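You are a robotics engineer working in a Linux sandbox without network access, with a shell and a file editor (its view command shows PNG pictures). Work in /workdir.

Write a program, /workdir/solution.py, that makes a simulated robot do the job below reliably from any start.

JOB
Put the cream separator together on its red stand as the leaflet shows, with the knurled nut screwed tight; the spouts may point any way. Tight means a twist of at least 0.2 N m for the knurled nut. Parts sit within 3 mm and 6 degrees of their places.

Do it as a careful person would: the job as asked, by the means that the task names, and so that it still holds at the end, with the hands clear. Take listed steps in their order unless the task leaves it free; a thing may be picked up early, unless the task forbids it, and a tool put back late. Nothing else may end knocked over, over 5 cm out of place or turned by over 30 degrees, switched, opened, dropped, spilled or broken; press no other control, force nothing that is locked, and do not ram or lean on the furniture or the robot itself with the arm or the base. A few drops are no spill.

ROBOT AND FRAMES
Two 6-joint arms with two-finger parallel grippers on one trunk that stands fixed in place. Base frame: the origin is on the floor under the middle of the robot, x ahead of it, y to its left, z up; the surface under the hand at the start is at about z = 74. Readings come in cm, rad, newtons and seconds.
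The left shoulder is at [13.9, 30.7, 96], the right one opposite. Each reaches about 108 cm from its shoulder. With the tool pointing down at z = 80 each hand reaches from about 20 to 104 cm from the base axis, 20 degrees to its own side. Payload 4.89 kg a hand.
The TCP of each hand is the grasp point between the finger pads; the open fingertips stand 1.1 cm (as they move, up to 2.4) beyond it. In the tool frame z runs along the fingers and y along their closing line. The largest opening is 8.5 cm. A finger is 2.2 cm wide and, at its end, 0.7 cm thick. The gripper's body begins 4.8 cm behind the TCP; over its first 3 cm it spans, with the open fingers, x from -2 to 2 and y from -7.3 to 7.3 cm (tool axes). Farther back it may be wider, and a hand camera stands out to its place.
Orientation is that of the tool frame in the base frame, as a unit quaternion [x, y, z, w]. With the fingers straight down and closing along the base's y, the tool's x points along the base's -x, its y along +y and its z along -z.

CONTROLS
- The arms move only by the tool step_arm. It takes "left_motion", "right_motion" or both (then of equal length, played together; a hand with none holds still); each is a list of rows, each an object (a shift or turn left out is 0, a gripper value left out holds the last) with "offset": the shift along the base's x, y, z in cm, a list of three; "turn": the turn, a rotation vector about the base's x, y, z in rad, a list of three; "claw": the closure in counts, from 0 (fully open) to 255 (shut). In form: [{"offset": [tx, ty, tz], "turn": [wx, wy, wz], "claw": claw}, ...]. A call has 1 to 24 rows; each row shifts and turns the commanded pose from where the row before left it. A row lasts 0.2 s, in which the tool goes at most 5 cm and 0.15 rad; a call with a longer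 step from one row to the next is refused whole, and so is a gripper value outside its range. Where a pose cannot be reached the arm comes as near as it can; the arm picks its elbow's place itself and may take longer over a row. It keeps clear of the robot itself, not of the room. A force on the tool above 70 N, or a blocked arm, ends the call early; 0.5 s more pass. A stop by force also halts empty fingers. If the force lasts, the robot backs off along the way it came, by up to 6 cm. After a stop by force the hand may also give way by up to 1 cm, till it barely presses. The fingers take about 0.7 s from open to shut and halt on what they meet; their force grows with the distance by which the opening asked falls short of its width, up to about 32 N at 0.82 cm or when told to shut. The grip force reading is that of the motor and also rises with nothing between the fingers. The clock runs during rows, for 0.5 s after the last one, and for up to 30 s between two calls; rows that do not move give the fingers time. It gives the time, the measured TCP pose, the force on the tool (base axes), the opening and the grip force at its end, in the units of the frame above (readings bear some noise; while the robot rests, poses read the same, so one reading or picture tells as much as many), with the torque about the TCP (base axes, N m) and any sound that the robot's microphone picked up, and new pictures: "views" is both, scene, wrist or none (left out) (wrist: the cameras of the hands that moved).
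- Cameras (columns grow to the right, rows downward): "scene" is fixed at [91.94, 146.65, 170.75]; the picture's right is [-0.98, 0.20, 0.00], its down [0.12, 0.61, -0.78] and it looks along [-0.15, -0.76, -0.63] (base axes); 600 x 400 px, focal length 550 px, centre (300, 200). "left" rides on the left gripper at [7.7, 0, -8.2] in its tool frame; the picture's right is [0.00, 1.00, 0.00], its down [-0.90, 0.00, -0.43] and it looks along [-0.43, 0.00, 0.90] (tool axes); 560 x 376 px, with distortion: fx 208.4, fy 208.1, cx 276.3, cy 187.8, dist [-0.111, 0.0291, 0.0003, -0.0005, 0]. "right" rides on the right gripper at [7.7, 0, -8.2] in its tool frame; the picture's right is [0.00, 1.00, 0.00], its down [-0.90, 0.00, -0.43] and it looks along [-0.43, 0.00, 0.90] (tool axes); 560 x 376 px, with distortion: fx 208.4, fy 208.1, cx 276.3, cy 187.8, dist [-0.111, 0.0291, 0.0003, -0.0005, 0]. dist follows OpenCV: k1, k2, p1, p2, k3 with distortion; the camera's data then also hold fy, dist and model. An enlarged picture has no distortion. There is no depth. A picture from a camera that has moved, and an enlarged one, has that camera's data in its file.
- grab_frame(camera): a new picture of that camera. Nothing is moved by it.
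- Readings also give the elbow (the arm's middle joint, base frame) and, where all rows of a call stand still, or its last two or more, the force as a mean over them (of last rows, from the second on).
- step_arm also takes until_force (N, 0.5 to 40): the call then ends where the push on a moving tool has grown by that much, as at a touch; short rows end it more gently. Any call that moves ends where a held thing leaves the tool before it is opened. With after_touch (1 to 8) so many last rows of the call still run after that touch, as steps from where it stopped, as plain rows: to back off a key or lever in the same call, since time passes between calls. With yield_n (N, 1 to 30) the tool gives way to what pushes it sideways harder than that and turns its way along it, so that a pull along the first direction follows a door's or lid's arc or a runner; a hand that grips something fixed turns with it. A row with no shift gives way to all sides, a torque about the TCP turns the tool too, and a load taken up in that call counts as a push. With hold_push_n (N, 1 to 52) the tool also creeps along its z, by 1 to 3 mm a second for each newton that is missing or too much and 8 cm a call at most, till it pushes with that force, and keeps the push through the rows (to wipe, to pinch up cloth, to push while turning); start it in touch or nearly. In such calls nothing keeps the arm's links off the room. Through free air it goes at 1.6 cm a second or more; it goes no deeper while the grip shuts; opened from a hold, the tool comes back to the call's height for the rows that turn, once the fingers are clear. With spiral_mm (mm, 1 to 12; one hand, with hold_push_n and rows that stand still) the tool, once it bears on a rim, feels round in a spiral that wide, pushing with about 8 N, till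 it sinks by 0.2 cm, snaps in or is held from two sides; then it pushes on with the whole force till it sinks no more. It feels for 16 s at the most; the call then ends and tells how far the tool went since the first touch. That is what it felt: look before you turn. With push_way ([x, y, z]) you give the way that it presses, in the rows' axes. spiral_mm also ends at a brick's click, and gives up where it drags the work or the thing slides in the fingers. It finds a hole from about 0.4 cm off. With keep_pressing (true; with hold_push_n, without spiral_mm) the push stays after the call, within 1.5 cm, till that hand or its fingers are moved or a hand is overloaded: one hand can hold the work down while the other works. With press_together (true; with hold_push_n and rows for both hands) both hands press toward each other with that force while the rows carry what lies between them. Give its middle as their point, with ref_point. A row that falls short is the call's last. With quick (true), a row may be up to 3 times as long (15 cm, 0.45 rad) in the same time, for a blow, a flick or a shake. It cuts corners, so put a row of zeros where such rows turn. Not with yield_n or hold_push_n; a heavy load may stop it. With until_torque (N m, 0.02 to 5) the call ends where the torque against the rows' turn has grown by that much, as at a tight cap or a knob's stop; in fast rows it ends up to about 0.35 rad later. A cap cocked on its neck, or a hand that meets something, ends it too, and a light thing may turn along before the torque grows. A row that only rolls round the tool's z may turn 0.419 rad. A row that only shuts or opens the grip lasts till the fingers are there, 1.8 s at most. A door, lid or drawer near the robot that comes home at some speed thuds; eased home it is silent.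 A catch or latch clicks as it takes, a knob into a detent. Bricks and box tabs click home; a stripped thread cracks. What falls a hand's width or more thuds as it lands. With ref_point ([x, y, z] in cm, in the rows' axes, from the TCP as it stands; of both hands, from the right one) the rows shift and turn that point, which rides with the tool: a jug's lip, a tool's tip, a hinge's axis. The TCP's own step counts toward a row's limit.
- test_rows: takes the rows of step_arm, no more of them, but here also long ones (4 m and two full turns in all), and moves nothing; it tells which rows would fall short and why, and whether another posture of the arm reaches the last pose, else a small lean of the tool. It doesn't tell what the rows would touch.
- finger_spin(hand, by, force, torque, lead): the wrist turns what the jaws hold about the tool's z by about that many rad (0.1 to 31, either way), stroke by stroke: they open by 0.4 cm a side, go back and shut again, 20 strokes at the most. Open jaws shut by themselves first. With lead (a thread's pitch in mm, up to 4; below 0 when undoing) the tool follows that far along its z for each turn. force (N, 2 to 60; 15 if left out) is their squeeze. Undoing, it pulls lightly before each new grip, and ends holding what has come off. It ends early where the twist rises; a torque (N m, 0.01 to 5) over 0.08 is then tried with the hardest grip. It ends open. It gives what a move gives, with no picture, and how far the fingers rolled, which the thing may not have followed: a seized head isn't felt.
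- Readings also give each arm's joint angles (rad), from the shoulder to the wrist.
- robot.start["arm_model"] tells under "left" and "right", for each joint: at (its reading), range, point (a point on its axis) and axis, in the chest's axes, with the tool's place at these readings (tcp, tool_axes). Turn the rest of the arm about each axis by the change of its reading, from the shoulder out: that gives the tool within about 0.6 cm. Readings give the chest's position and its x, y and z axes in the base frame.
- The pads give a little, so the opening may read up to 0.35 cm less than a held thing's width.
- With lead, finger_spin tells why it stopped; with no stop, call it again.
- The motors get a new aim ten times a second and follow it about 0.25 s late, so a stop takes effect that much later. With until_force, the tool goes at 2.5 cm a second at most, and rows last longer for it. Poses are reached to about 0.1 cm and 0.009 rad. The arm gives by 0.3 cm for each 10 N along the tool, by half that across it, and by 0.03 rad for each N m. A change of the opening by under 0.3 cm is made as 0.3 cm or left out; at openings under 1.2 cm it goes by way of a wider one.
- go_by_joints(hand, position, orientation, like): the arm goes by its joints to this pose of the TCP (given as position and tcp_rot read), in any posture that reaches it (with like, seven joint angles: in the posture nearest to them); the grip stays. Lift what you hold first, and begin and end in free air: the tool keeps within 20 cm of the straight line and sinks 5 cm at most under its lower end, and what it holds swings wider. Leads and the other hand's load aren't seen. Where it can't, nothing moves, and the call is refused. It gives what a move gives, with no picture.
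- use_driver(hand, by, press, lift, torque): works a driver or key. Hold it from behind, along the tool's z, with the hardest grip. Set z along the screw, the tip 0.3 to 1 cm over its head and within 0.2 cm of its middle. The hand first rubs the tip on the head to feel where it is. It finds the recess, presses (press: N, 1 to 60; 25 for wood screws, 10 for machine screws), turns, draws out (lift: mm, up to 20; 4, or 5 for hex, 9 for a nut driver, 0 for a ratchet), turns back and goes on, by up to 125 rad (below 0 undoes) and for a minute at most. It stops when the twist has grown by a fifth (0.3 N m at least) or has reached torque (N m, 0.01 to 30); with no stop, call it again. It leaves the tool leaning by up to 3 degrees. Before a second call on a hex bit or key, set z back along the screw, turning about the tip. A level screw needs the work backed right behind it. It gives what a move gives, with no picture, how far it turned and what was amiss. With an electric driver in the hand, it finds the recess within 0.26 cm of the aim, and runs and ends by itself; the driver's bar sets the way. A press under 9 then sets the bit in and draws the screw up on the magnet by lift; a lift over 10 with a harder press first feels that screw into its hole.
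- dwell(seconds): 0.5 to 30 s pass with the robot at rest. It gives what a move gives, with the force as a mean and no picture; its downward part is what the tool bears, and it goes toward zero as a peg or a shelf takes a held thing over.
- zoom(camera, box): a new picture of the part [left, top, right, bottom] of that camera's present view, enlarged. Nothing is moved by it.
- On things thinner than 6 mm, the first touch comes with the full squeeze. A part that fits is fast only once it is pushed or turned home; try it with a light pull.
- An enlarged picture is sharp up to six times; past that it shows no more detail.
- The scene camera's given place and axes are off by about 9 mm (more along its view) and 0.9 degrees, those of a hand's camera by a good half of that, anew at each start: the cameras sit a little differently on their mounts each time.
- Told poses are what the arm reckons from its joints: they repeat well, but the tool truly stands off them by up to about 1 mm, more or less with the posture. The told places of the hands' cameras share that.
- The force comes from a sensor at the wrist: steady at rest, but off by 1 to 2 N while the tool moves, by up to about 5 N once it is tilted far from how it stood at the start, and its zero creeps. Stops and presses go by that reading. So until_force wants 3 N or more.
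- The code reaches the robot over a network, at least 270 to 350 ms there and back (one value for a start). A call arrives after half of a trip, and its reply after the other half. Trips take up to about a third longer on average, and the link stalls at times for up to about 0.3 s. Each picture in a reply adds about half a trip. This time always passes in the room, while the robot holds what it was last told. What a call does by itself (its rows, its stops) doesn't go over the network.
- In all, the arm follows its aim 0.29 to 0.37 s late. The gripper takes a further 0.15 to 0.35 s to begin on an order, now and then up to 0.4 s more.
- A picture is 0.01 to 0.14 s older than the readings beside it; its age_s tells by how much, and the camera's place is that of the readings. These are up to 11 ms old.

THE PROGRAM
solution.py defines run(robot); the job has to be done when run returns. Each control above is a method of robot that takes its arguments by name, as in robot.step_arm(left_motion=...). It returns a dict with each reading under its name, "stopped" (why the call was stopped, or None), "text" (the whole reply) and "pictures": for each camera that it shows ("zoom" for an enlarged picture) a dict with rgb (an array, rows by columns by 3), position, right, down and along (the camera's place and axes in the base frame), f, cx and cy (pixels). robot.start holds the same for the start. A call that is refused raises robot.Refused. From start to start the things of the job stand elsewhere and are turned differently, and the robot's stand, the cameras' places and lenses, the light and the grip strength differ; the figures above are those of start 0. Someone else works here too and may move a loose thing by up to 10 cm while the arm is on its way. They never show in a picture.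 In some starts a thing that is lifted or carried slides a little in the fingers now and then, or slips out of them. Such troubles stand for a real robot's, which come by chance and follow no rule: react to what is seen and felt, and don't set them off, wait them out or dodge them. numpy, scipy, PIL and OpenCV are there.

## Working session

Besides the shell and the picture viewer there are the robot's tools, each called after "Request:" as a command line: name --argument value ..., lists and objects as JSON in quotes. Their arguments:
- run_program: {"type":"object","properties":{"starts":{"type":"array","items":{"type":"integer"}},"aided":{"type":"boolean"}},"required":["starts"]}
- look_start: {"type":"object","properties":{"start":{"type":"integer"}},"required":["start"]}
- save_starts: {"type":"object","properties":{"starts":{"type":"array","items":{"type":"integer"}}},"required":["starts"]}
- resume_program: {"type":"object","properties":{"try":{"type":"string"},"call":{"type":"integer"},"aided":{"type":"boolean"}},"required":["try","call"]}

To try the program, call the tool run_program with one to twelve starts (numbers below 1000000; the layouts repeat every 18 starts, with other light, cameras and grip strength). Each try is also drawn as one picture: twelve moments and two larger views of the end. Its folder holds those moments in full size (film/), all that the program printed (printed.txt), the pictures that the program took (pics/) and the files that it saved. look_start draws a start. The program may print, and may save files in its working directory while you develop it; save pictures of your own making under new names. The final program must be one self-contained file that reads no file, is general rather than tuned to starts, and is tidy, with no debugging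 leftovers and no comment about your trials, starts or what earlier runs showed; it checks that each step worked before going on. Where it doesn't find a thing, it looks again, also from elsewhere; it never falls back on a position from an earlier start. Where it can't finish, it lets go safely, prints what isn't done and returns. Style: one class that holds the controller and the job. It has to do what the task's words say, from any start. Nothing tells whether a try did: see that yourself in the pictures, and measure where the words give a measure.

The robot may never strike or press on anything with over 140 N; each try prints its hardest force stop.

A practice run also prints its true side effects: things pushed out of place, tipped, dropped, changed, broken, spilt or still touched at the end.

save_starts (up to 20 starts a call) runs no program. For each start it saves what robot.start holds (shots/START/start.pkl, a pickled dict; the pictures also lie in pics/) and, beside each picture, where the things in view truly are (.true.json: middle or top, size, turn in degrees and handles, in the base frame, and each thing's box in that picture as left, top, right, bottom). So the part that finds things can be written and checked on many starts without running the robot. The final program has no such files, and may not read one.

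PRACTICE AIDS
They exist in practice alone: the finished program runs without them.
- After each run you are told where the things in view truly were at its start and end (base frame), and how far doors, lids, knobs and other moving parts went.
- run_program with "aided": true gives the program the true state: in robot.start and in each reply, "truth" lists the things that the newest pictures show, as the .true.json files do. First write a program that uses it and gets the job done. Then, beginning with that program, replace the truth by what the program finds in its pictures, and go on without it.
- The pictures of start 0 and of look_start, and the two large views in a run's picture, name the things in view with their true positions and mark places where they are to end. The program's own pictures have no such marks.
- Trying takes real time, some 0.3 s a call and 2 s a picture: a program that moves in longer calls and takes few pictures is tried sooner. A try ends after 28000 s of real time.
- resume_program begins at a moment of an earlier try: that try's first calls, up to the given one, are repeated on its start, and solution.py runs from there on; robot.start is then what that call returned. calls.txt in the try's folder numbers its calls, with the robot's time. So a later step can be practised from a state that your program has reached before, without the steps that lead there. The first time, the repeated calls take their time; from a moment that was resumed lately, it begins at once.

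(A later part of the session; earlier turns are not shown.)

Request:
run_program --starts '[3,4,7,0,8,9,10,11]' --aided true

```text
start 3: the program ran to its end; ended at 408 s after 181 calls; force stops 0; side effects: none; picture: runs/012_start3/film.png
truly, at the start (base frame, cm): bowl bottom middle [60.6, -14.4, 78.6], turned -174.0 degrees; rubber ring middle [46.9, -34.3, 76.1], turned 175.0 degrees; skimming disc middle [48.5, -14.4, 77.5], turned 174.0 degrees; skimming disc middle [40.1, -13.5, 77.5], turned 174.0 degrees; skimming disc middle [31.6, -12.7, 77.5], turned 174.0 degrees; skimming disc middle [47.7, -22.8, 77.5], turned 174.0 degrees; skimming disc middle [39.3, -22.0, 77.5], turned 174.0 degrees; necked disc middle [30.8, -21.2, 78.2], turned 174.0 degrees; bowl hood middle [59.8, -34.0, 77.6], turned -157.0 degrees; skim milk spout middle [109.6, -50.7, 77.5], turned 176.0 degrees; cream spout middle [91.8, -32.7, 75.6], turned 7.0 degrees; float chamber middle [93.4, -14.8, 76.3], turned -174.0 degrees; float middle [77.4, -16.2, 75.4], turned -147.0 degrees; milk tank middle [111.6, -21.3, 77.9], turned 176.0 degrees; tap plug middle [33.9, -40.8, 79.5], turned -158.0 degrees; knurled nut middle [39.8, -51.5, 74.6], turned 150.0 degrees
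truly, at the end (base frame, cm): bowl bottom middle [60.6, -13.8, 78.6], turned -176.0 degrees; rubber ring middle [46.9, -34.3, 76.1], turned 176.0 degrees; skimming disc middle [48.5, -14.4, 77.5], turned 174.0 degrees; skimming disc middle [40.1, -13.5, 77.5], turned 174.0 degrees; skimming disc middle [31.6, -12.7, 77.5], turned 174.0 degrees; skimming disc middle [47.7, -22.8, 77.5], turned 174.0 degrees; skimming disc middle [39.3, -22.0, 77.5], turned 174.0 degrees; necked disc middle [30.8, -21.2, 78.2], turned 174.0 degrees; bowl hood middle [59.3, -36.0, 77.6], turned -156.0 degrees; skim milk spout middle [61.9, -24.0, 78.5], turned 102.0 degrees; cream spout middle [57.9, -26.4, 82.0], turned 96.0 degrees; float chamber middle [54.3, -27.0, 80.3], turned -92.0 degrees; float middle [48.7, -28.9, 76.8], turned -6.0 degrees; milk tank middle [83.7, -29.0, 80.8], turned -45.0 degrees; tap plug middle [85.5, -29.3, 82.0], turned 16.0 degrees; knurled nut middle [39.8, -51.5, 74.6], turned 150.0 degrees
Trying again: the tap plug is not where it was
Not finished: the tap plug is nowhere to be seen. Not fitted: skimming disc, skimming disc, necked disc, bowl hood, knurled nut, skim milk spout, cream spout, float chamber, float, milk tank, tap plug.

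start 4: the program ran to its end; ended at 362 s after 148 calls; force stops 0; side effects: none; picture: runs/012_start4/film.png
truly, at the start (base frame, cm): bowl bottom middle [60.5, -15.5, 78.6], turned -156.0 degrees; rubber ring middle [44.8, -39.7, 76.1], turned -177.0 degrees; skimming disc middle [46.6, -15.5, 77.5], turned 176.0 degrees; skimming disc middle [38.1, -14.9, 77.5], turned 176.0 degrees; skimming disc middle [29.6, -14.4, 77.5], turned 176.0 degrees; skimming disc middle [46.1, -23.9, 77.5], turned 176.0 degrees; skimming disc middle [37.6, -23.4, 77.5], turned 176.0 degrees; necked disc middle [29.1, -22.9, 78.2], turned 176.0 degrees; bowl hood middle [59.3, -30.7, 77.6], turned -178.0 degrees; skim milk spout middle [108.0, -50.8, 77.5], turned -162.0 degrees; cream spout middle [90.5, -29.3, 75.6], turned 4.0 degrees; float chamber middle [91.9, -13.5, 76.3], turned 170.0 degrees; float middle [76.7, -16.0, 75.4], turned 169.0 degrees; milk tank middle [112.1, -27.1, 77.9], turned 179.0 degrees; tap plug middle [34.8, -33.0, 79.5], turned -155.0 degrees; knurled nut middle [42.8, -58.6, 74.6], turned -176.0 degrees
truly, at the end (base frame, cm): bowl bottom middle [60.5, -15.5, 78.6], turned -156.0 degrees; rubber ring middle [44.8, -39.7, 76.1], turned -177.0 degrees; skimming disc middle [46.6, -15.5, 77.5], turned 176.0 degrees; skimming disc middle [38.1, -14.9, 77.5], turned 176.0 degrees; skimming disc middle [29.6, -14.4, 77.5], turned 176.0 degrees; skimming disc middle [46.1, -23.9, 77.5], turned 176.0 degrees; skimming disc middle [37.6, -23.4, 77.5], turned 176.0 degrees; necked disc middle [29.1, -22.9, 78.2], turned 176.0 degrees; bowl hood middle [59.3, -30.7, 77.6], turned -178.0 degrees; skim milk spout middle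 [70.1, -24.3, 85.6], turned 145.0 degrees; cream spout middle [74.8, -25.2, 90.1], turned 18.0 degrees; float chamber middle [72.4, -26.0, 93.4], turned 158.0 degrees; float middle [72.6, -25.9, 94.0], turned 169.0 degrees; milk tank middle [72.5, -25.9, 99.0], turned 178.0 degrees; tap plug middle [72.6, -25.8, 101.1], turned -145.0 degrees; knurled nut middle [42.8, -58.6, 74.6], turned -176.0 degrees
The separator is put together.

start 7: the program ran to its end; ended at 357 s after 152 calls; force stops 0; side effects: none; picture: runs/012_start7/film.png
truly, at the start (base frame, cm): bowl bottom middle [58.6, -11.2, 78.6], turned -172.0 degrees; rubber ring middle [45.9, -36.6, 76.1], turned -178.0 degrees; skimming disc middle [43.5, -13.1, 77.5], turned -180.0 degrees; skimming disc middle [35.0, -13.1, 77.5], turned -180.0 degrees; skimming disc middle [26.5, -13.1, 77.5], turned -180.0 degrees; skimming disc middle [43.6, -21.6, 77.5], turned -180.0 degrees; skimming disc middle [35.1, -21.6, 77.5], turned -180.0 degrees; necked disc middle [26.6, -21.6, 78.2], turned -180.0 degrees; bowl hood middle [56.7, -24.5, 77.6], turned -151.0 degrees; skim milk spout middle [108.5, -51.9, 77.5], turned -159.0 degrees; cream spout middle [93.0, -32.2, 75.6], turned -6.0 degrees; float chamber middle [92.1, -14.0, 76.3], turned -169.0 degrees; float middle [78.6, -9.8, 75.4], turned -179.0 degrees; milk tank middle [111.4, -21.5, 77.9], turned -177.0 degrees; tap plug middle [31.8, -31.2, 79.5], turned 159.0 degrees; knurled nut middle [35.8, -49.7, 74.6], turned -144.0 degrees
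truly, at the end (base frame, cm): bowl bottom middle [58.6, -11.2, 78.6], turned -172.0 degrees; rubber ring middle [45.9, -36.6, 76.1], turned -178.0 degrees; skimming disc middle [43.5, -13.1, 77.5], turned -180.0 degrees; skimming disc middle [35.0, -13.1, 77.5], turned -180.0 degrees; skimming disc middle [26.5, -13.1, 77.5], turned -180.0 degrees; skimming disc middle [43.6, -21.6, 77.5], turned -180.0 degrees; skimming disc middle [35.1, -21.6, 77.5], turned -180.0 degrees; necked disc middle [26.6, -21.6, 78.2], turned -180.0 degrees; bowl hood middle [56.7, -24.5, 77.6], turned -151.0 degrees; skim milk spout middle [70.8, -23.5, 85.6], turned 125.0 degrees; cream spout middle [74.9, -26.1, 90.1], turned -5.0 degrees; float chamber middle [72.6, -26.1, 93.4], turned 176.0 degrees; float middle [72.6, -25.9, 94.0], turned -179.0 degrees; milk tank middle [72.7, -26.1, 99.0], turned 180.0 degrees; tap plug middle [72.6, -25.9, 101.1], turned 171.0 degrees; separator leaflet middle [73.8, -51.0, 87.3], turned 180.0 degrees
The separator is put together.

start 0: the program ran to its end; ended at 271 s after 126 calls; force stops 0; side effects: none; picture: runs/012_start0/film.png
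truly, at the start (base frame, cm): bowl bottom middle [57.4, 40.1, 78.6], turned -145.0 degrees; rubber ring middle [61.5, 5.4, 76.1], turned -134.0 degrees; skimming disc middle [42.2, 26.6, 77.5], turned -135.0 degrees; skimming disc middle [36.2, 20.6, 77.5], turned -135.0 degrees; skimming disc middle [30.2, 14.5, 77.5], turned -135.0 degrees; skimming disc middle [48.2, 20.7, 77.5], turned -135.0 degrees; skimming disc middle [42.2, 14.6, 77.5], turned -135.0 degrees; necked disc middle [36.3, 8.6, 78.2], turned -135.0 degrees; bowl hood middle [62.9, 21.2, 77.6], turned -120.0 degrees; skim milk spout middle [108.9, 44.1, 77.5], turned -140.0 degrees; cream spout middle [85.5, 40.4, 75.6], turned 42.0 degrees; float chamber middle [77.0, 56.8, 76.3], turned -142.0 degrees; float middle [66.0, 44.8, 75.4], turned -146.0 degrees; milk tank middle [90.5, 67.5, 77.9], turned -135.0 degrees; tap plug middle [49.9, 0.2, 79.5], turned -109.0 degrees; knurled nut middle [59.0, -7.2, 74.6], turned -169.0 degrees
truly, at the end (base frame, cm): bowl bottom middle [57.4, 40.1, 78.6], turned -145.0 degrees; rubber ring middle [61.5, 5.4, 76.1], turned -134.0 degrees; skimming disc middle [42.2, 26.6, 77.5], turned -135.0 degrees; skimming disc middle [36.2, 20.6, 77.5], turned -135.0 degrees; skimming disc middle [30.2, 14.5, 77.5], turned -135.0 degrees; skimming disc middle [48.2, 20.7, 77.5], turned -135.0 degrees; skimming disc middle [42.2, 14.6, 77.5], turned -135.0 degrees; necked disc middle [36.3, 8.6, 78.2], turned -135.0 degrees; bowl hood middle [62.9, 21.2, 77.6], turned -120.0 degrees; skim milk spout middle [108.9, 44.1, 77.5], turned -140.0 degrees; cream spout middle [71.9, 33.7, 83.7], turned 22.0 degrees; float chamber middle [69.6, 32.7, 87.0], turned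 -151.0 degrees; float middle [69.8, 32.7, 87.6], turned 165.0 degrees; milk tank middle [69.7, 32.7, 92.6], turned -143.0 degrees; tap plug middle [69.8, 32.6, 94.7], turned -112.0 degrees; knurled nut middle [59.0, -7.2, 74.6], turned -169.0 degrees
The separator is put together.

start 8: the program ran to its end; ended at 234 s after 112 calls; force stops 0; side effects: none; picture: runs/012_start8/film.png
truly, at the start (base frame, cm): bowl bottom middle [50.4, 30.8, 78.6], turned -118.0 degrees; rubber ring middle [59.0, 5.6, 76.1], turned -122.0 degrees; skimming disc middle [44.0, 21.2, 77.5], turned -135.0 degrees; skimming disc middle [37.9, 15.3, 77.5], turned -135.0 degrees; skimming disc middle [31.8, 9.3, 77.5], turned -135.0 degrees; skimming disc middle [49.9, 15.2, 77.5], turned -135.0 degrees; skimming disc middle [43.9, 9.2, 77.5], turned -135.0 degrees; necked disc middle [37.8, 3.3, 78.2], turned -135.0 degrees; bowl hood middle [61.7, 22.2, 77.6], turned -124.0 degrees; skim milk spout middle [111.0, 48.1, 77.5], turned -135.0 degrees; cream spout middle [87.6, 45.2, 75.6], turned 45.0 degrees; float chamber middle [75.1, 52.9, 76.3], turned -126.0 degrees; float middle [65.8, 41.9, 75.4], turned -118.0 degrees; milk tank middle [93.3, 65.1, 77.9], turned -138.0 degrees; tap plug middle [49.8, 0.4, 79.5], turned -121.0 degrees; knurled nut middle [61.6, -13.6, 74.6], turned -99.0 degrees
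truly, at the end (base frame, cm): bowl bottom middle [50.4, 30.8, 78.6], turned -118.0 degrees; rubber ring middle [59.0, 5.6, 76.1], turned -122.0 degrees; skimming disc middle [44.0, 21.2, 77.5], turned -135.0 degrees; skimming disc middle [37.9, 15.3, 77.5], turned -135.0 degrees; skimming disc middle [31.8, 9.3, 77.5], turned -135.0 degrees; skimming disc middle [49.9, 15.2, 77.5], turned -135.0 degrees; skimming disc middle [43.9, 9.2, 77.5], turned -135.0 degrees; necked disc middle [37.8, 3.3, 78.2], turned -135.0 degrees; bowl hood middle [61.7, 22.2, 77.6], turned -124.0 degrees; skim milk spout middle [111.0, 48.1, 77.5], turned -135.0 degrees; cream spout middle [72.0, 33.4, 83.7], turned 15.0 degrees; float chamber middle [69.8, 32.8, 87.0], turned -147.0 degrees; float middle [69.6, 33.0, 87.6], turned -127.0 degrees; milk tank middle [69.8, 32.7, 92.6], turned -143.0 degrees; tap plug middle [69.9, 32.6, 94.7], turned -116.0 degrees; knurled nut middle [61.6, -13.6, 74.6], turned -99.0 degrees
Trying again: the fingers did not close on the float
Trying again: the float is not where it was
The separator is put together.

start 9: the program ran to its end; ended at 213 s after 102 calls; force stops 0; side effects: none; picture: runs/012_start9/film.png
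truly, at the start (base frame, cm): bowl bottom middle [53.8, 35.5, 78.6], turned -150.0 degrees; rubber ring middle [56.3, 5.5, 76.1], turned -132.0 degrees; skimming disc middle [41.3, 23.8, 77.5], turned -124.0 degrees; skimming disc middle [36.5, 16.8, 77.5], turned -124.0 degrees; skimming disc middle [31.7, 9.8, 77.5], turned -124.0 degrees; skimming disc middle [48.3, 19.0, 77.5], turned -124.0 degrees; skimming disc middle [43.5, 12.0, 77.5], turned -124.0 degrees; necked disc middle [38.7, 5.0, 78.2], turned -124.0 degrees; bowl hood middle [64.4, 21.4, 77.6], turned -156.0 degrees; skim milk spout middle [110.2, 41.7, 77.5], turned -104.0 degrees; cream spout middle [85.1, 46.6, 75.6], turned 46.0 degrees; float chamber middle [72.2, 54.1, 76.3], turned -132.0 degrees; float middle [62.8, 42.4, 75.4], turned -111.0 degrees; milk tank middle [91.4, 67.2, 77.9], turned -131.0 degrees; tap plug middle [49.0, -3.2, 79.5], turned -155.0 degrees; knurled nut middle [52.7, -15.1, 74.6], turned -169.0 degrees
truly, at the end (base frame, cm): bowl bottom middle [53.8, 35.5, 78.6], turned -150.0 degrees; rubber ring middle [56.3, 5.5, 76.1], turned -132.0 degrees; skimming disc middle [41.3, 23.8, 77.5], turned -124.0 degrees; skimming disc middle [36.5, 16.8, 77.5], turned -124.0 degrees; skimming disc middle [31.7, 9.8, 77.5], turned -124.0 degrees; skimming disc middle [48.3, 19.0, 77.5], turned -124.0 degrees; skimming disc middle [43.5, 12.0, 77.5], turned -124.0 degrees; necked disc middle [38.7, 5.0, 78.2], turned -124.0 degrees; bowl hood middle [64.4, 21.4, 77.6], turned -156.0 degrees; skim milk spout middle [110.2, 41.7, 77.5], turned -104.0 degrees; cream spout middle [71.7, 34.1, 83.7], turned 32.0 degrees; float chamber middle [69.7, 32.8, 87.0], turned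 -133.0 degrees; float middle [69.6, 32.7, 87.6], turned -111.0 degrees; milk tank middle [69.8, 32.8, 92.6], turned -129.0 degrees; tap plug middle [69.7, 32.9, 94.7], turned -152.0 degrees; knurled nut middle [52.7, -15.1, 74.6], turned -169.0 degrees
The separator is put together.

start 10: the program ran to its end; ended at 219 s after 102 calls; force stops 0; side effects: none; picture: runs/012_start10/film.png
truly, at the start (base frame, cm): bowl bottom middle [54.1, 32.6, 78.6], turned -137.0 degrees; rubber ring middle [61.2, 8.1, 76.1], turned -141.0 degrees; skimming disc middle [42.7, 23.2, 77.5], turned -131.0 degrees; skimming disc middle [37.2, 16.8, 77.5], turned -131.0 degrees; skimming disc middle [31.7, 10.4, 77.5], turned -131.0 degrees; skimming disc middle [49.2, 17.7, 77.5], turned -131.0 degrees; skimming disc middle [43.6, 11.3, 77.5], turned -131.0 degrees; necked disc middle [38.1, 4.8, 78.2], turned -131.0 degrees; bowl hood middle [60.3, 22.3, 77.6], turned -133.0 degrees; skim milk spout middle [110.7, 47.2, 77.5], turned -123.0 degrees; cream spout middle [85.1, 43.6, 75.6], turned 50.0 degrees; float chamber middle [74.3, 53.2, 76.3], turned -132.0 degrees; float middle [64.0, 43.7, 75.4], turned -126.0 degrees; milk tank middle [97.6, 61.0, 77.9], turned -130.0 degrees; tap plug middle [53.2, -1.5, 79.5], turned -171.0 degrees; knurled nut middle [63.9, -6.3, 74.6], turned -109.0 degrees
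truly, at the end (base frame, cm): bowl bottom middle [54.1, 32.6, 78.6], turned -137.0 degrees; rubber ring middle [61.2, 8.1, 76.1], turned -141.0 degrees; skimming disc middle [42.7, 23.2, 77.5], turned -131.0 degrees; skimming disc middle [31.7, 10.4, 77.5], turned -131.0 degrees; skimming disc middle [49.2, 17.7, 77.5], turned -131.0 degrees; skimming disc middle [43.6, 11.3, 77.5], turned -131.0 degrees; necked disc middle [38.1, 4.8, 78.2], turned -131.0 degrees; bowl hood middle [60.3, 22.3, 77.6], turned -133.0 degrees; skim milk spout middle [110.7, 47.2, 77.5], turned -123.0 degrees; cream spout middle [71.6, 34.3, 83.7], turned 36.0 degrees; float chamber middle [69.6, 32.8, 87.0], turned -132.0 degrees; float middle [69.5, 32.8, 87.6], turned -126.0 degrees; milk tank middle [69.6, 32.7, 92.6], turned -130.0 degrees; tap plug middle [69.4, 32.8, 94.7], turned -168.0 degrees; knurled nut middle [63.9, -6.3, 74.6], turned -109.0 degrees; separator leaflet middle [90.1, 20.4, 87.3], turned -130.0 degrees
The separator is put together.

start 11: the program ran to its end; ended at 273 s after 124 calls; force stops 0; side effects: none; picture: runs/012_start11/film.png
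truly, at the start (base frame, cm): bowl bottom middle [53.8, 33.5, 78.6], turned -121.0 degrees; rubber ring middle [61.0, 3.6, 76.1], turned -156.0 degrees; skimming disc middle [45.1, 23.1, 77.5], turned -132.0 degrees; skimming disc middle [39.4, 16.8, 77.5], turned -132.0 degrees; skimming disc middle [33.7, 10.4, 77.5], turned -132.0 degrees; skimming disc middle [51.4, 17.4, 77.5], turned -132.0 degrees; skimming disc middle [45.7, 11.1, 77.5], turned -132.0 degrees; necked disc middle [40.0, 4.7, 78.2], turned -132.0 degrees; bowl hood middle [62.5, 22.5, 77.6], turned -111.0 degrees; skim milk spout middle [107.1, 44.5, 77.5], turned -139.0 degrees; cream spout middle [87.6, 45.2, 75.6], turned 45.0 degrees; float chamber middle [73.9, 53.9, 76.3], turned -123.0 degrees; float middle [63.8, 43.6, 75.4], turned -116.0 degrees; milk tank middle [93.3, 64.4, 77.9], turned -135.0 degrees; tap plug middle [50.8, -5.8, 79.5], turned -173.0 degrees; knurled nut middle [42.6, -9.0, 74.6], turned -139.0 degrees
truly, at the end (base frame, cm): bowl bottom middle [53.8, 33.5, 78.6], turned -121.0 degrees; rubber ring middle [61.0, 3.6, 76.1], turned -156.0 degrees; skimming disc middle [45.1, 23.1, 77.5], turned -132.0 degrees; skimming disc middle [39.4, 16.8, 77.5], turned -132.0 degrees; skimming disc middle [33.7, 10.4, 77.5], turned -132.0 degrees; skimming disc middle [51.4, 17.4, 77.5], turned -132.0 degrees; skimming disc middle [45.7, 11.1, 77.5], turned -132.0 degrees; necked disc middle [40.0, 4.7, 78.2], turned -132.0 degrees; bowl hood middle [62.5, 22.5, 77.6], turned -111.0 degrees; skim milk spout middle [107.1, 44.5, 77.5], turned -139.0 degrees; cream spout middle [71.8, 33.9, 83.7], turned 24.0 degrees; float chamber middle [69.7, 32.9, 87.0], turned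 -111.0 degrees; float middle [69.6, 32.8, 87.6], turned -121.0 degrees; milk tank middle [69.7, 33.0, 92.6], turned -139.0 degrees; tap plug middle [69.9, 32.9, 94.7], turned -167.0 degrees; knurled nut middle [42.6, -9.0, 74.6], turned -139.0 degrees
The separator is put together.
```

```bash
cd /workdir; sed -n '/ADD skim/,/ADD cream/p' runs/012_start3/log.txt | cut -c1-250 | head -50; grep -n "ADD\|inspect\|PRINT" runs/012_start3/log.txt | cut -c1-150
```

```text
 24    36 ADD skim milk spout
 27    54    fit skim milk spout q0.81 [112.59 -51.1   73.99] d [ 0.13  0.11 -0.01] tilt [0. 0.] TRUE [112.57 -50.91] [74.0, 81.1] tilt 0 yaw 176.0
 27    54    heading skim milk spout 176 yaw 176.0
 27    54   SWING
 27    54   grip tap plug [ 33.84 -40.96  84.93  -0.     0.    -0.  ]
 29    61    fit tap plug q0.73 [ 33.89 -40.96  74.8 ] d [ 0.05  0.   -0.  ] tilt [0. 0.] TRUE [ 33.9 -40.8] [74.8, 84.3] tilt 0 yaw -158.0
 31    66    play r 4 force=8 [ 33.82 -40.97  85.  ] F 0.7 0.3 0.1 T -0.06 0.11 0.02 gap 4.0 
 32    68    play r 1 [ 33.81 -40.97  85.01] F 0.7 0.3 0.3 T -0.08 0.09 0.03 gap 1.79 
 33    70   sweep (array([ 5.11,  3.77,  5.23,  6.4 ,  7.88,  7.94, 10.43]), array([ 0.3 , -0.55, -0.78]), array([ 0.3 , -0.55, -0.78]))
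 36    87    play r 21 force=9 [102.05 -39.51  86.19] F -0.8 -1.0 0.0 T 0.15 -0.06 0.1 gap 1.79 
 40    96    fit tap plug q0.76 [ 33.62 -40.95  79.51] d [-0.11 -0.01  0.08] tilt [0.6 0.7] TRUE [ 33.7 -40.8] [79.4, 88.9] tilt 0 yaw -158.0
 43   103    play r 14 force=5 [ 33.85 -40.86  85.  ] F 0.7 0.0 0.9 T -0.02 0.01 0.03 gap 1.79 | STOP row 13 (right hand): the force on the tool c
 43   103   lowered True foot over table 0.87 seat 0.80
 44   103    PUSH before foot 0.88 TRUE [ 34.  -40.8] [74.8, 84.3] tilt 0 yaw -158.0 TRUE [111.6 -21.3] [74.0, 81.9] tilt 0 yaw 176.0 | stopped in row 13 (right hand): the force on the tool changed by as much as was asked; the commanded pose now lies
 45   121    play r 4 ush_n=9 _mm=4 ay=[0, 0, -1] [ 33.84 -40.91  84.74] F 1.6 2.7 7.9 T 0.15 0.08 0.0 gap 1.76 
 46   121    PUSH spiral foot 0.61 TRUE [ 34.1 -40.8] [74.8, 84.4] tilt 2 yaw -150.0 TRUE [111.6 -21.3] [74.0, 81.9] tilt 0 yaw 176.0 | the right tool went since the first touch: [-0.03, -0.02, -0.27]
 47   124   swung [113.23 -49.45  73.99] 142
 50   128    fit skim milk spout q0.85 [112.75 -50.25  73.98] d [-0.47 -0.8  -0.01] tilt [0. 0.] TRUE [112.68 -50.03] [74.0, 81.1] tilt 0 yaw 137.0
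 50   128    heading skim milk spout 138 yaw 137.0
 50   128   DRAG [112.75 -50.25  73.98] [104.91 -42.91  79.88   2.46   0.17   0.67] 3.362740368893637
 53   142    play r 4 force=8 [104.89 -42.89  79.84] F -0.2 -0.9 0.7 T 0.16 0.04 0.07 gap 4.52 
 54   144    play r 1 [104.89 -42.91  79.85] F -0.6 -1.0 0.7 T 0.17 -0.04 0.08 gap 1.52 
 55   148    play r 8 force=15 [100.93 -35.94  79.86] F -0.3 -1.3 0.5 T 0.22 -0.01 0.07 gap 1.52 
 56   151   dragged [108.79 -43.28  73.98]
 60   158    fit skim milk spout q0.84 [108.81 -43.23  73.98] d [ 0.02  0.06 -0.  ] tilt [0. 0.] TRUE [108.81 -43.09] [74.0, 81.1] tilt 0 yaw 138.0
 60   158    heading skim milk spout 138 yaw 138.0
 60   158   grip skim milk spout [103.87 -45.25  82.21   2.14   0.     0.8 ]
 63   169    fit skim milk spout q0.95 [108.89 -43.26  74.01] d [ 0.08 -0.03  0.03] tilt [0. 0.] TRUE [108.81 -43.09] [74.0, 81.1] tilt 0 yaw 138.0
 65   174    play r 4 force=8 [103.95 -45.27  82.29] F 0.0 -1.0 1.0 T 0.21 0.08 0.06 gap 1.89 
 66   176    play r 1 [103.93 -45.27  82.32] F -0.4 -1.3 1.5 T 0.1 0.08 0.07 gap 0.64 
 69   182    fit skim milk spout q0.91 [ 73.2  -26.02  87.49] d [0.62 0.27 0.68] tilt [ 3.  -5.3] TRUE [ 72.82 -26.1 ] [86.3, 95.2] tilt 6 yaw 123.0
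 72   189    play r 14 force=5 [ 67.31 -26.75  90.44] F 0.1 0.4 1.0 T 0.16 0.12 0.01 gap 0.64 
 72   189   lowered False foot over table 8.31 seat 8.10
 74   192    fit skim milk spout q0.94 [ 72.55 -26.17  82.24] d [0.02 0.02 0.14] tilt [0.4 0.3] TRUE [ 72.52 -26.1 ] [82.1, 89.2] tilt 0 yaw 123.0
 74   192   inspect skim milk spout True miss [0.02 0.02 0.14]
 74   192 ADD cream spout
12: 24    36 ADD skim milk spout
46: 74   192   inspect skim milk spout True miss [0.02 0.02 0.14]
47: 74   192 ADD cream spout
58: 90   221   inspect cream spout True miss [-0.06 -0.03  0.12]
59: 90   221 ADD float chamber
68:103   245   inspect float chamber True miss [ 0.07 -0.01  0.06]
69:103   245 ADD float
79:118   279   inspect float True miss [0.05 0.18 0.11]
80:118   279 ADD milk tank
89:130   308   inspect milk tank True miss [ 0.08 -0.07  0.07]
90:130   308 ADD tap plug
110:155   368   inspect tap plug False miss [-0.01  0.02 -0.  ]
114:157   370 PRINT Trying again: the tap plug is not where it was
123:181   407 PRINT Not finished: the tap plug is nowhere to be seen. Not fitted: skimming disc, skimming disc, necked disc, bowl hood, knurled nut, s
```

View /workdir/runs/012_start3/film.png

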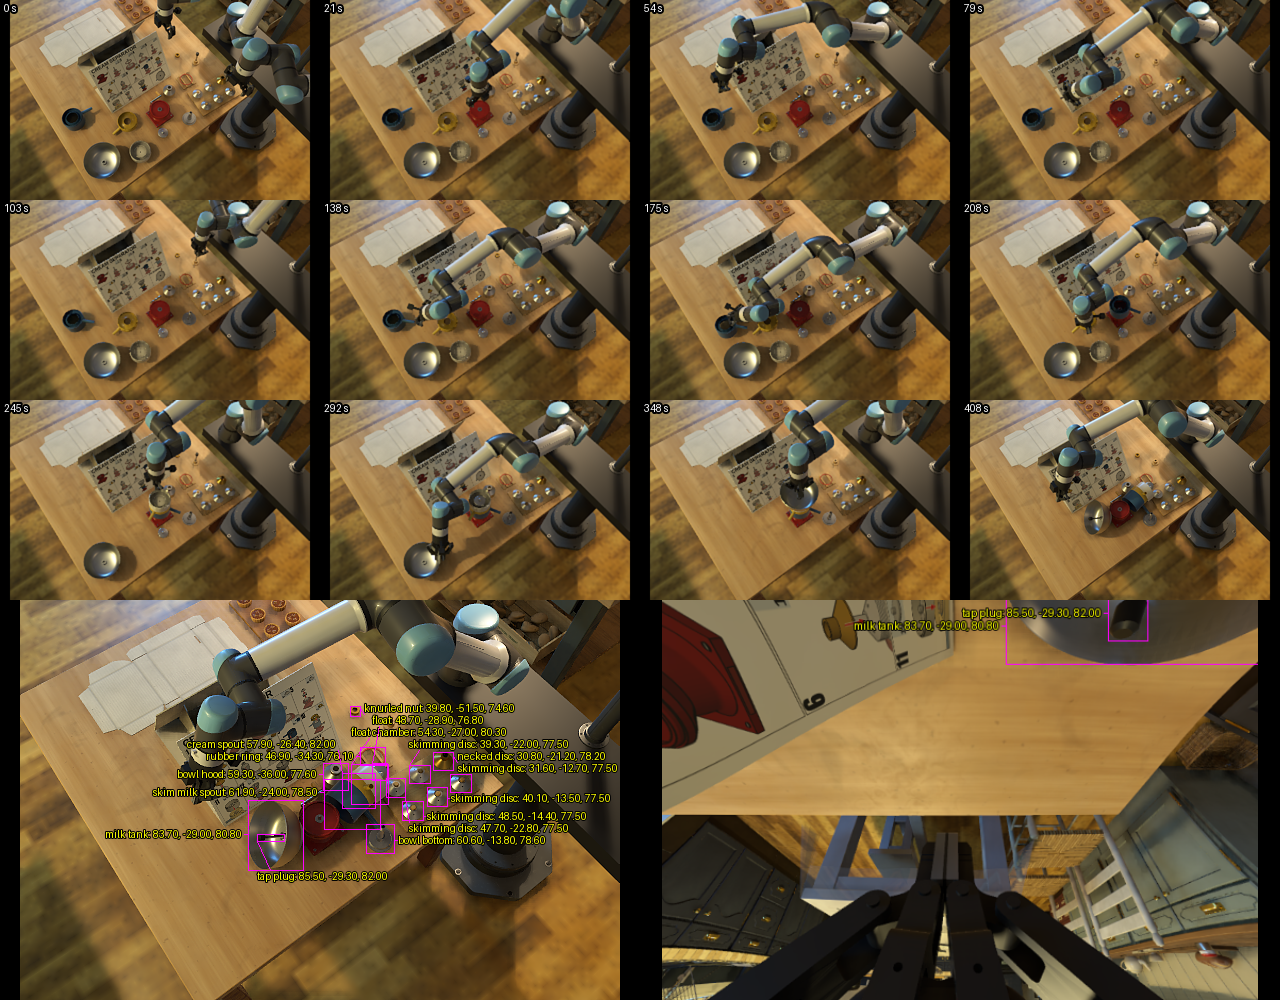

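```bash
cd /workdir && f() { sed -n '/ADD tap plug/,$p' runs/012_start$1/log.txt | grep -v "grip tap\|force=8" | sed 's/TRUE //g; s/yaw [-0-9.]*//g; s/the \(left\|right\) tool went since the first touch/went/; s/STOP.*/STOP/; s/stopped in row.*/stop/; s/ay=.0, 0, -1.//; s/ T .* gap/ gap/' | cut -c1-175 | head -$2; }; f 3 22; for s in 4 0; do echo == $s; f $s 18; done; for s in 7 8 9 10 11; do echo == $s; f $s 30 | grep "PUSH\|lowered"; done
```

```text
130   308 ADD tap plug
132   312    fit tap plug q0.78 [ 34.21 -41.05  74.64] d [ 0.27 -0.05  0.03] tilt [ 0.1 -0.2] [ 34.2 -40.8] [74.8, 84.3] tilt 0 
135   319    play r 1 [ 34.11 -41.09  84.81] F 0.5 -0.1 0.4 gap 1.79 
139   328    fit tap plug q0.75 [ 72.75 -26.03 105.62] d [0.08 0.13 0.11] tilt [ 0.6 -0.3] [ 72.7 -25.9] [105.6, 115.1] tilt 0 
142   336    play r 18 force=5 [ 72.49 -26.36 107.78] F 0.8 0.4 1.0 gap 1.79 | STOP
142   336   lowered True foot over table 23.76 seat 23.30
143   336    PUSH before foot 23.76 [ 72.6 -26.1] [97.7, 107.3] tilt 1  [ 72.6 -26.1] [95.1, 103.0] tilt 0  | stop
144   348    play r 4 ush_n=20 _mm=4  [ 72.72 -26.42 106.24] F 0.1 0.8 1.2 gap 1.76 | STOP
145   348    PUSH spiral foot 22.22 [ 72.7 -26.2] [96.3, 105.8] tilt 2  [ 72.6 -26.3] [95.1, 103.0] tilt 0  | went: [0.23, -0.04, -1.57] stop
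146   352    play r 10 ush_n=20  [ 72.8  -26.36 106.05] F -1.2 0.2 19.2 gap 1.76 
147   352    PUSH 20 foot 22.03 [ 72.8 -26.2] [96.3, 105.8] tilt 3  [ 72.6 -26.3] [95.1, 103.0] tilt 0  | 
148   355    play r 10 ush_n=35  [ 72.84 -26.42 102.52] F 0.2 1.2 14.1 gap 1.6 
149   355    PUSH 35 foot 18.50 [ 72.8 -26.2] [96.3, 105.9] tilt 3  [ 72.6 -26.3] [95.1, 103.0] tilt 0  | 
150   359    play r 10 ush_n=50  [ 72.91 -26.4  101.01] F -1.6 0.1 39.8 gap 1.72 
151   359    PUSH 50 foot 16.99 [ 72.8 -26.2] [96.3, 105.8] tilt 3  [ 72.7 -26.3] [95.1, 103.0] tilt 0  | 
153   363    fit tap plug q0.48 [ 72.76 -26.34  96.78] d [ 0.14 -0.11 -0.52] tilt [-1.4  2.9] [ 72.8 -26.2] [96.3, 105.9] tilt 3 
155   368    fit tap plug q0.05 [ 72.62 -26.21  97.3 ] d [-0.01  0.02 -0.  ] tilt [-0.4 -0.2] [ 75.4 -25.7] [108.4, 118.0] tilt 2 
155   368    fit tap plug q0.14 [ 72.8  -26.3   99.87] d [ 0.17 -0.06  1.56] tilt [-10.1   4.2] [ 75.4 -25.7] [108.4, 118.0] tilt 2 
155   368   inspect tap plug False miss [-0.01  0.02 -0.  ]
156   370    text heard: thud, thud
157   370    fit tap plug q0.14 [ 72.86 -25.78  97.3 ] d [ 0.25  0.44 -0.  ] tilt [-0.4 -0.2] [ 85.8 -28.4] [78.4, 85.7] tilt 54 
157   370 PRINT Trying again: the tap plug is not where it was
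== 4
126   313 ADD tap plug
128   318    fit tap plug q0.71 [ 35.04 -32.85  74.66] d [0.02 0.08 0.02] tilt [-0.  -0.1] [ 35.1 -32.9] [74.8, 84.3] tilt 0 
131   325    play r 1 [ 35.03 -32.85  84.74] F 0.6 0.1 0.5 gap 1.76 
134   332    fit tap plug q0.83 [ 72.56 -25.69 105.64] d [ 0.09 -0.01  0.11] tilt [-0.5 -0.5] [ 72.5 -25.8] [105.6, 115.2] tilt 0 
137   341    play r 18 force=5 [ 72.42 -25.77 107.67] F 0.2 -0.4 0.8 gap 1.76 | STOP
137   341   lowered True foot over table 23.72 seat 23.30
138   341    PUSH before foot 23.70 [ 72.4 -25.8] [97.7, 107.3] tilt 1  [ 72.4 -25.9] [95.1, 103.0] tilt 0  | stop
139   346    play r 4 ush_n=9 _mm=4  [ 72.49 -25.85 106.94] F 0.8 -0.3 0.0 gap 1.76 | STOP
140   346    PUSH spiral foot 22.97 [ 72.4 -25.8] [96.9, 106.5] tilt 1  [ 72.4 -25.9] [95.1, 103.0] tilt 0  | went: [0.07, -0.08, -0.76] stop
141   350    play r 10 ush_n=20  [ 72.51 -25.85 106.28] F -1.6 -0.6 18.1 gap 1.76 
142   350    PUSH 20 foot 22.31 [ 72.5 -25.9] [96.3, 105.8] tilt 1  [ 72.4 -25.9] [95.1, 103.0] tilt 0  | 
143   354    play r 10 ush_n=35  [ 72.55 -25.83 103.59] F 0.0 -1.2 19.0 gap 1.8 
144   354    PUSH 35 foot 19.62 [ 72.5 -25.8] [96.3, 105.8] tilt 1  [ 72.4 -25.9] [95.1, 103.0] tilt 0  | 
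145   357    play r 10 ush_n=50  [ 72.59 -25.85 101.82] F -4.3 -2.7 49.3 gap 1.4 
146   357    PUSH 50 foot 17.85 [ 72.5 -25.8] [96.3, 105.8] tilt 0  [ 72.4 -25.9] [95.1, 103.0] tilt 0  | 
148   361    fit tap plug q0.71 [ 72.7  -25.8   96.43] d [ 0.25 -0.12 -0.85] tilt [-0.3 -0.4] [ 72.6 -25.8] [96.3, 105.8] tilt 0 
148   361   inspect tap plug True miss [ 0.25 -0.12 -0.85]
148   361 PRINT The separator is put together.
== 0
 78   153 ADD tap plug
 80   157    fit tap plug q0.77 [50.    0.21 74.8 ] d [0.09 0.06 0.  ] tilt [ 0. -0.] [49.9  0.2] [74.8, 84.3] tilt 0 
 83   164    play l 1 [49.98  0.23 84.91] F 0.1 0.2 0.5 gap 1.8 
 86   171    fit tap plug q0.75 [69.6  33.14 99.19] d [-0.12  0.02  0.06] tilt [-0.3  0.7] [69.6 33.1] [99.1, 108.6] tilt 1 
 89   179    play l 18 force=5 [ 69.57  33.02 101.44] F 0.1 0.2 1.0 gap 1.8 | STOP
 89   179   lowered True foot over table 17.42 seat 17.05
 90   179    PUSH before foot 17.41 [69.6 33. ] [91.3, 100.8] tilt 1  [69.6 33. ] [88.7, 96.6] tilt 0  | stop
 91   197    play l 4 ush_n=9 _mm=4  [ 70.04  32.75 100.84] F 1.2 3.0 6.2 gap 1.75 
 92   197    PUSH spiral foot 16.81 [69.9 33. ] [90.9, 100.6] tilt 4  [69.7 33.2] [88.7, 96.6] tilt 0  | went: [0.48, -0.28, -0.61]
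 93   201    play l 10 ush_n=20  [ 70.08  32.69 100.5 ] F 0.6 0.5 18.3 gap 1.75 
 94   201    PUSH 20 foot 16.47 [69.9 32.9] [90.6, 100.3] tilt 4  [69.7 33.2] [88.7, 96.6] tilt 0  | 
 95   204    play l 10 ush_n=35  [70.09 32.67 98.17] F 0.1 2.6 23.8 gap 1.75 
 96   204    PUSH 35 foot 14.14 [69.9 32.9] [89.8, 99.5] tilt 5  [69.7 33.2] [88.7, 96.6] tilt 0  | 
 97   208    play l 10 ush_n=50  [70.15 32.73 95.4 ] F -2.4 4.3 49.4 gap 1.39 
 98   208    PUSH 50 foot 11.38 [69.9 32.9] [89.8, 99.5] tilt 5  [69.7 33.2] [88.7, 96.6] tilt 0  | 
100   211    fit tap plug q0.51 [69.76 33.25 90.94] d [ 0.07  0.21 -0.11] tilt [ 1.6 -0.6] [70.  32.9] [89.8, 99.5] tilt 5 
102   214    fit tap plug q0.48 [69.81 33.22 91.09] d [0.13 0.18 0.05] tilt [2.8 1.7] [70.  32.9] [89.8, 99.5] tilt 5 
102   214    fit tap plug q0.71 [69.72 33.34 89.83] d [ 0.04  0.3  -2.22] tilt [4.2 4. ] [70.  32.9] [89.8, 99.5] tilt 5 
== 7
141   333   lowered True foot over table 23.57 seat 23.30
142   333    PUSH before foot 23.56 [ 72.6 -25.9] [97.7, 107.2] tilt 2  [ 72.5 -26. ] [95.1, 103.0] tilt 0  | stop
144   342    PUSH spiral foot 22.10 [ 72.5 -25.9] [96.3, 105.9] tilt 3  [ 72.5 -26.1] [95.1, 103.0] tilt 0  | went: [-0.13, 0.05, -1.46] stop
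146   346    PUSH 20 foot 22.10 [ 72.5 -25.9] [96.3, 105.9] tilt 3  [ 72.5 -26.1] [95.1, 103.0] tilt 0  | 
148   349    PUSH 35 foot 20.07 [ 72.5 -25.9] [96.3, 105.9] tilt 3  [ 72.5 -26.1] [95.1, 103.0] tilt 0  | 
150   352    PUSH 50 foot 17.96 [ 72.5 -25.9] [96.3, 105.9] tilt 3  [ 72.5 -26.1] [95.1, 103.0] tilt 0  | 
== 8
 99   198   lowered True foot over table 17.45 seat 17.05
100   198    PUSH before foot 17.45 [69.8 32.8] [91.3, 100.8] tilt 1  [69.7 32.8] [88.7, 96.6] tilt 0  | stop
102   216    PUSH spiral foot 16.77 [69.8 32.6] [90.8, 100.4] tilt 2  [69.7 32.6] [88.7, 96.6] tilt 0  | went: [0.16, -0.35, -0.65]
104   220    PUSH 20 foot 15.79 [69.8 32.5] [89.9, 99.4] tilt 2  [69.7 32.6] [88.7, 96.6] tilt 0  | 
106   224    PUSH 35 foot 13.16 [69.8 32.5] [89.9, 99.4] tilt 2  [69.7 32.6] [88.7, 96.6] tilt 0  | 
108   227    PUSH 50 foot 11.50 [69.8 32.5] [89.9, 99.4] tilt 1  [69.7 32.6] [88.7, 96.6] tilt 0  | 
== 9
 89   178   lowered True foot over table 17.43 seat 17.05
 90   178    PUSH before foot 17.43 [69.6 32.7] [91.3, 100.9] tilt 1  [69.6 32.8] [88.7, 96.6] tilt 0  | stop
 92   196    PUSH spiral foot 16.94 [69.5 32.8] [91.0, 100.7] tilt 4  [69.7 32.8] [88.7, 96.6] tilt 0  | went: [-0.24, 0.21, -0.49]
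 94   199    PUSH 20 foot 16.64 [69.6 32.9] [90.7, 100.4] tilt 3  [69.7 32.8] [88.7, 96.6] tilt 0  | 
 96   203    PUSH 35 foot 14.16 [69.6 32.9] [89.9, 99.5] tilt 3  [69.7 32.8] [88.7, 96.6] tilt 0  | 
 98   206    PUSH 50 foot 11.41 [69.6 32.9] [89.9, 99.4] tilt 2  [69.7 32.8] [88.7, 96.6] tilt 0  | 
== 10
 89   183   lowered True foot over table 16.74 seat 17.05
 90   183    PUSH before foot 16.72 [69.6 32.9] [90.6, 100.2] tilt 1  [69.6 32.8] [88.7, 96.6] tilt 0  | stop
 92   201    PUSH spiral foot 15.80 [69.3 32.8] [89.9, 99.5] tilt 3  [69.5 32.7] [88.7, 96.6] tilt 0  | went: [-0.42, -0.07, -0.92]
 94   205    PUSH 20 foot 15.78 [69.3 32.8] [89.8, 99.5] tilt 4  [69.5 32.7] [88.7, 96.6] tilt 0  | 
 96   208    PUSH 35 foot 13.92 [69.3 32.8] [89.8, 99.5] tilt 4  [69.5 32.7] [88.7, 96.6] tilt 0  | 
 98   212    PUSH 50 foot 11.32 [69.4 32.8] [89.9, 99.5] tilt 2  [69.5 32.7] [88.7, 96.6] tilt 0  | 
== 11
 87   180   lowered False foot over table 16.65 seat 17.05
 88   180    PUSH before foot 16.66 [69.7 32.9] [90.6, 100.2] tilt 1  [69.6 33. ] [88.7, 96.6] tilt 0  | 
 90   196    PUSH spiral foot 15.43 [69.8 32.4] [90.1, 99.8] tilt 6  [69.5 32.4] [88.3, 97.5] tilt 3  | went: [0.32, -0.51, -0.94] stop
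 92   200    PUSH 20 foot 15.35 [69.9 32.4] [90.0, 99.7] tilt 6  [69.5 32.4] [88.3, 97.4] tilt 3  | 
 94   203    PUSH 35 foot 11.97 [69.9 32.6] [89.8, 99.5] tilt 7  [69.5 32.7] [88.7, 96.6] tilt 0  | 
 96   207    PUSH 50 foot 11.33 [69.9 32.5] [89.8, 99.5] tilt 6  [69.5 32.7] [88.7, 96.6] tilt 0  | 
111   236   lowered False foot over table 16.60 seat 17.05
112   236    PUSH before foot 16.61 [69.7 32.8] [90.6, 100.1] tilt 1  [69.6 32.9] [88.8, 97.8] tilt 3  | 
114   255    PUSH spiral foot 15.73 [69.7 32.9] [89.9, 99.4] tilt 2  [69.6 32.9] [88.7, 96.6] tilt 0  | went: [0.03, 0.03, -0.26]
116   258    PUSH 20 foot 15.72 [69.7 32.9] [89.9, 99.4] tilt 2  [69.6 32.9] [88.7, 96.6] tilt 0  | 
```

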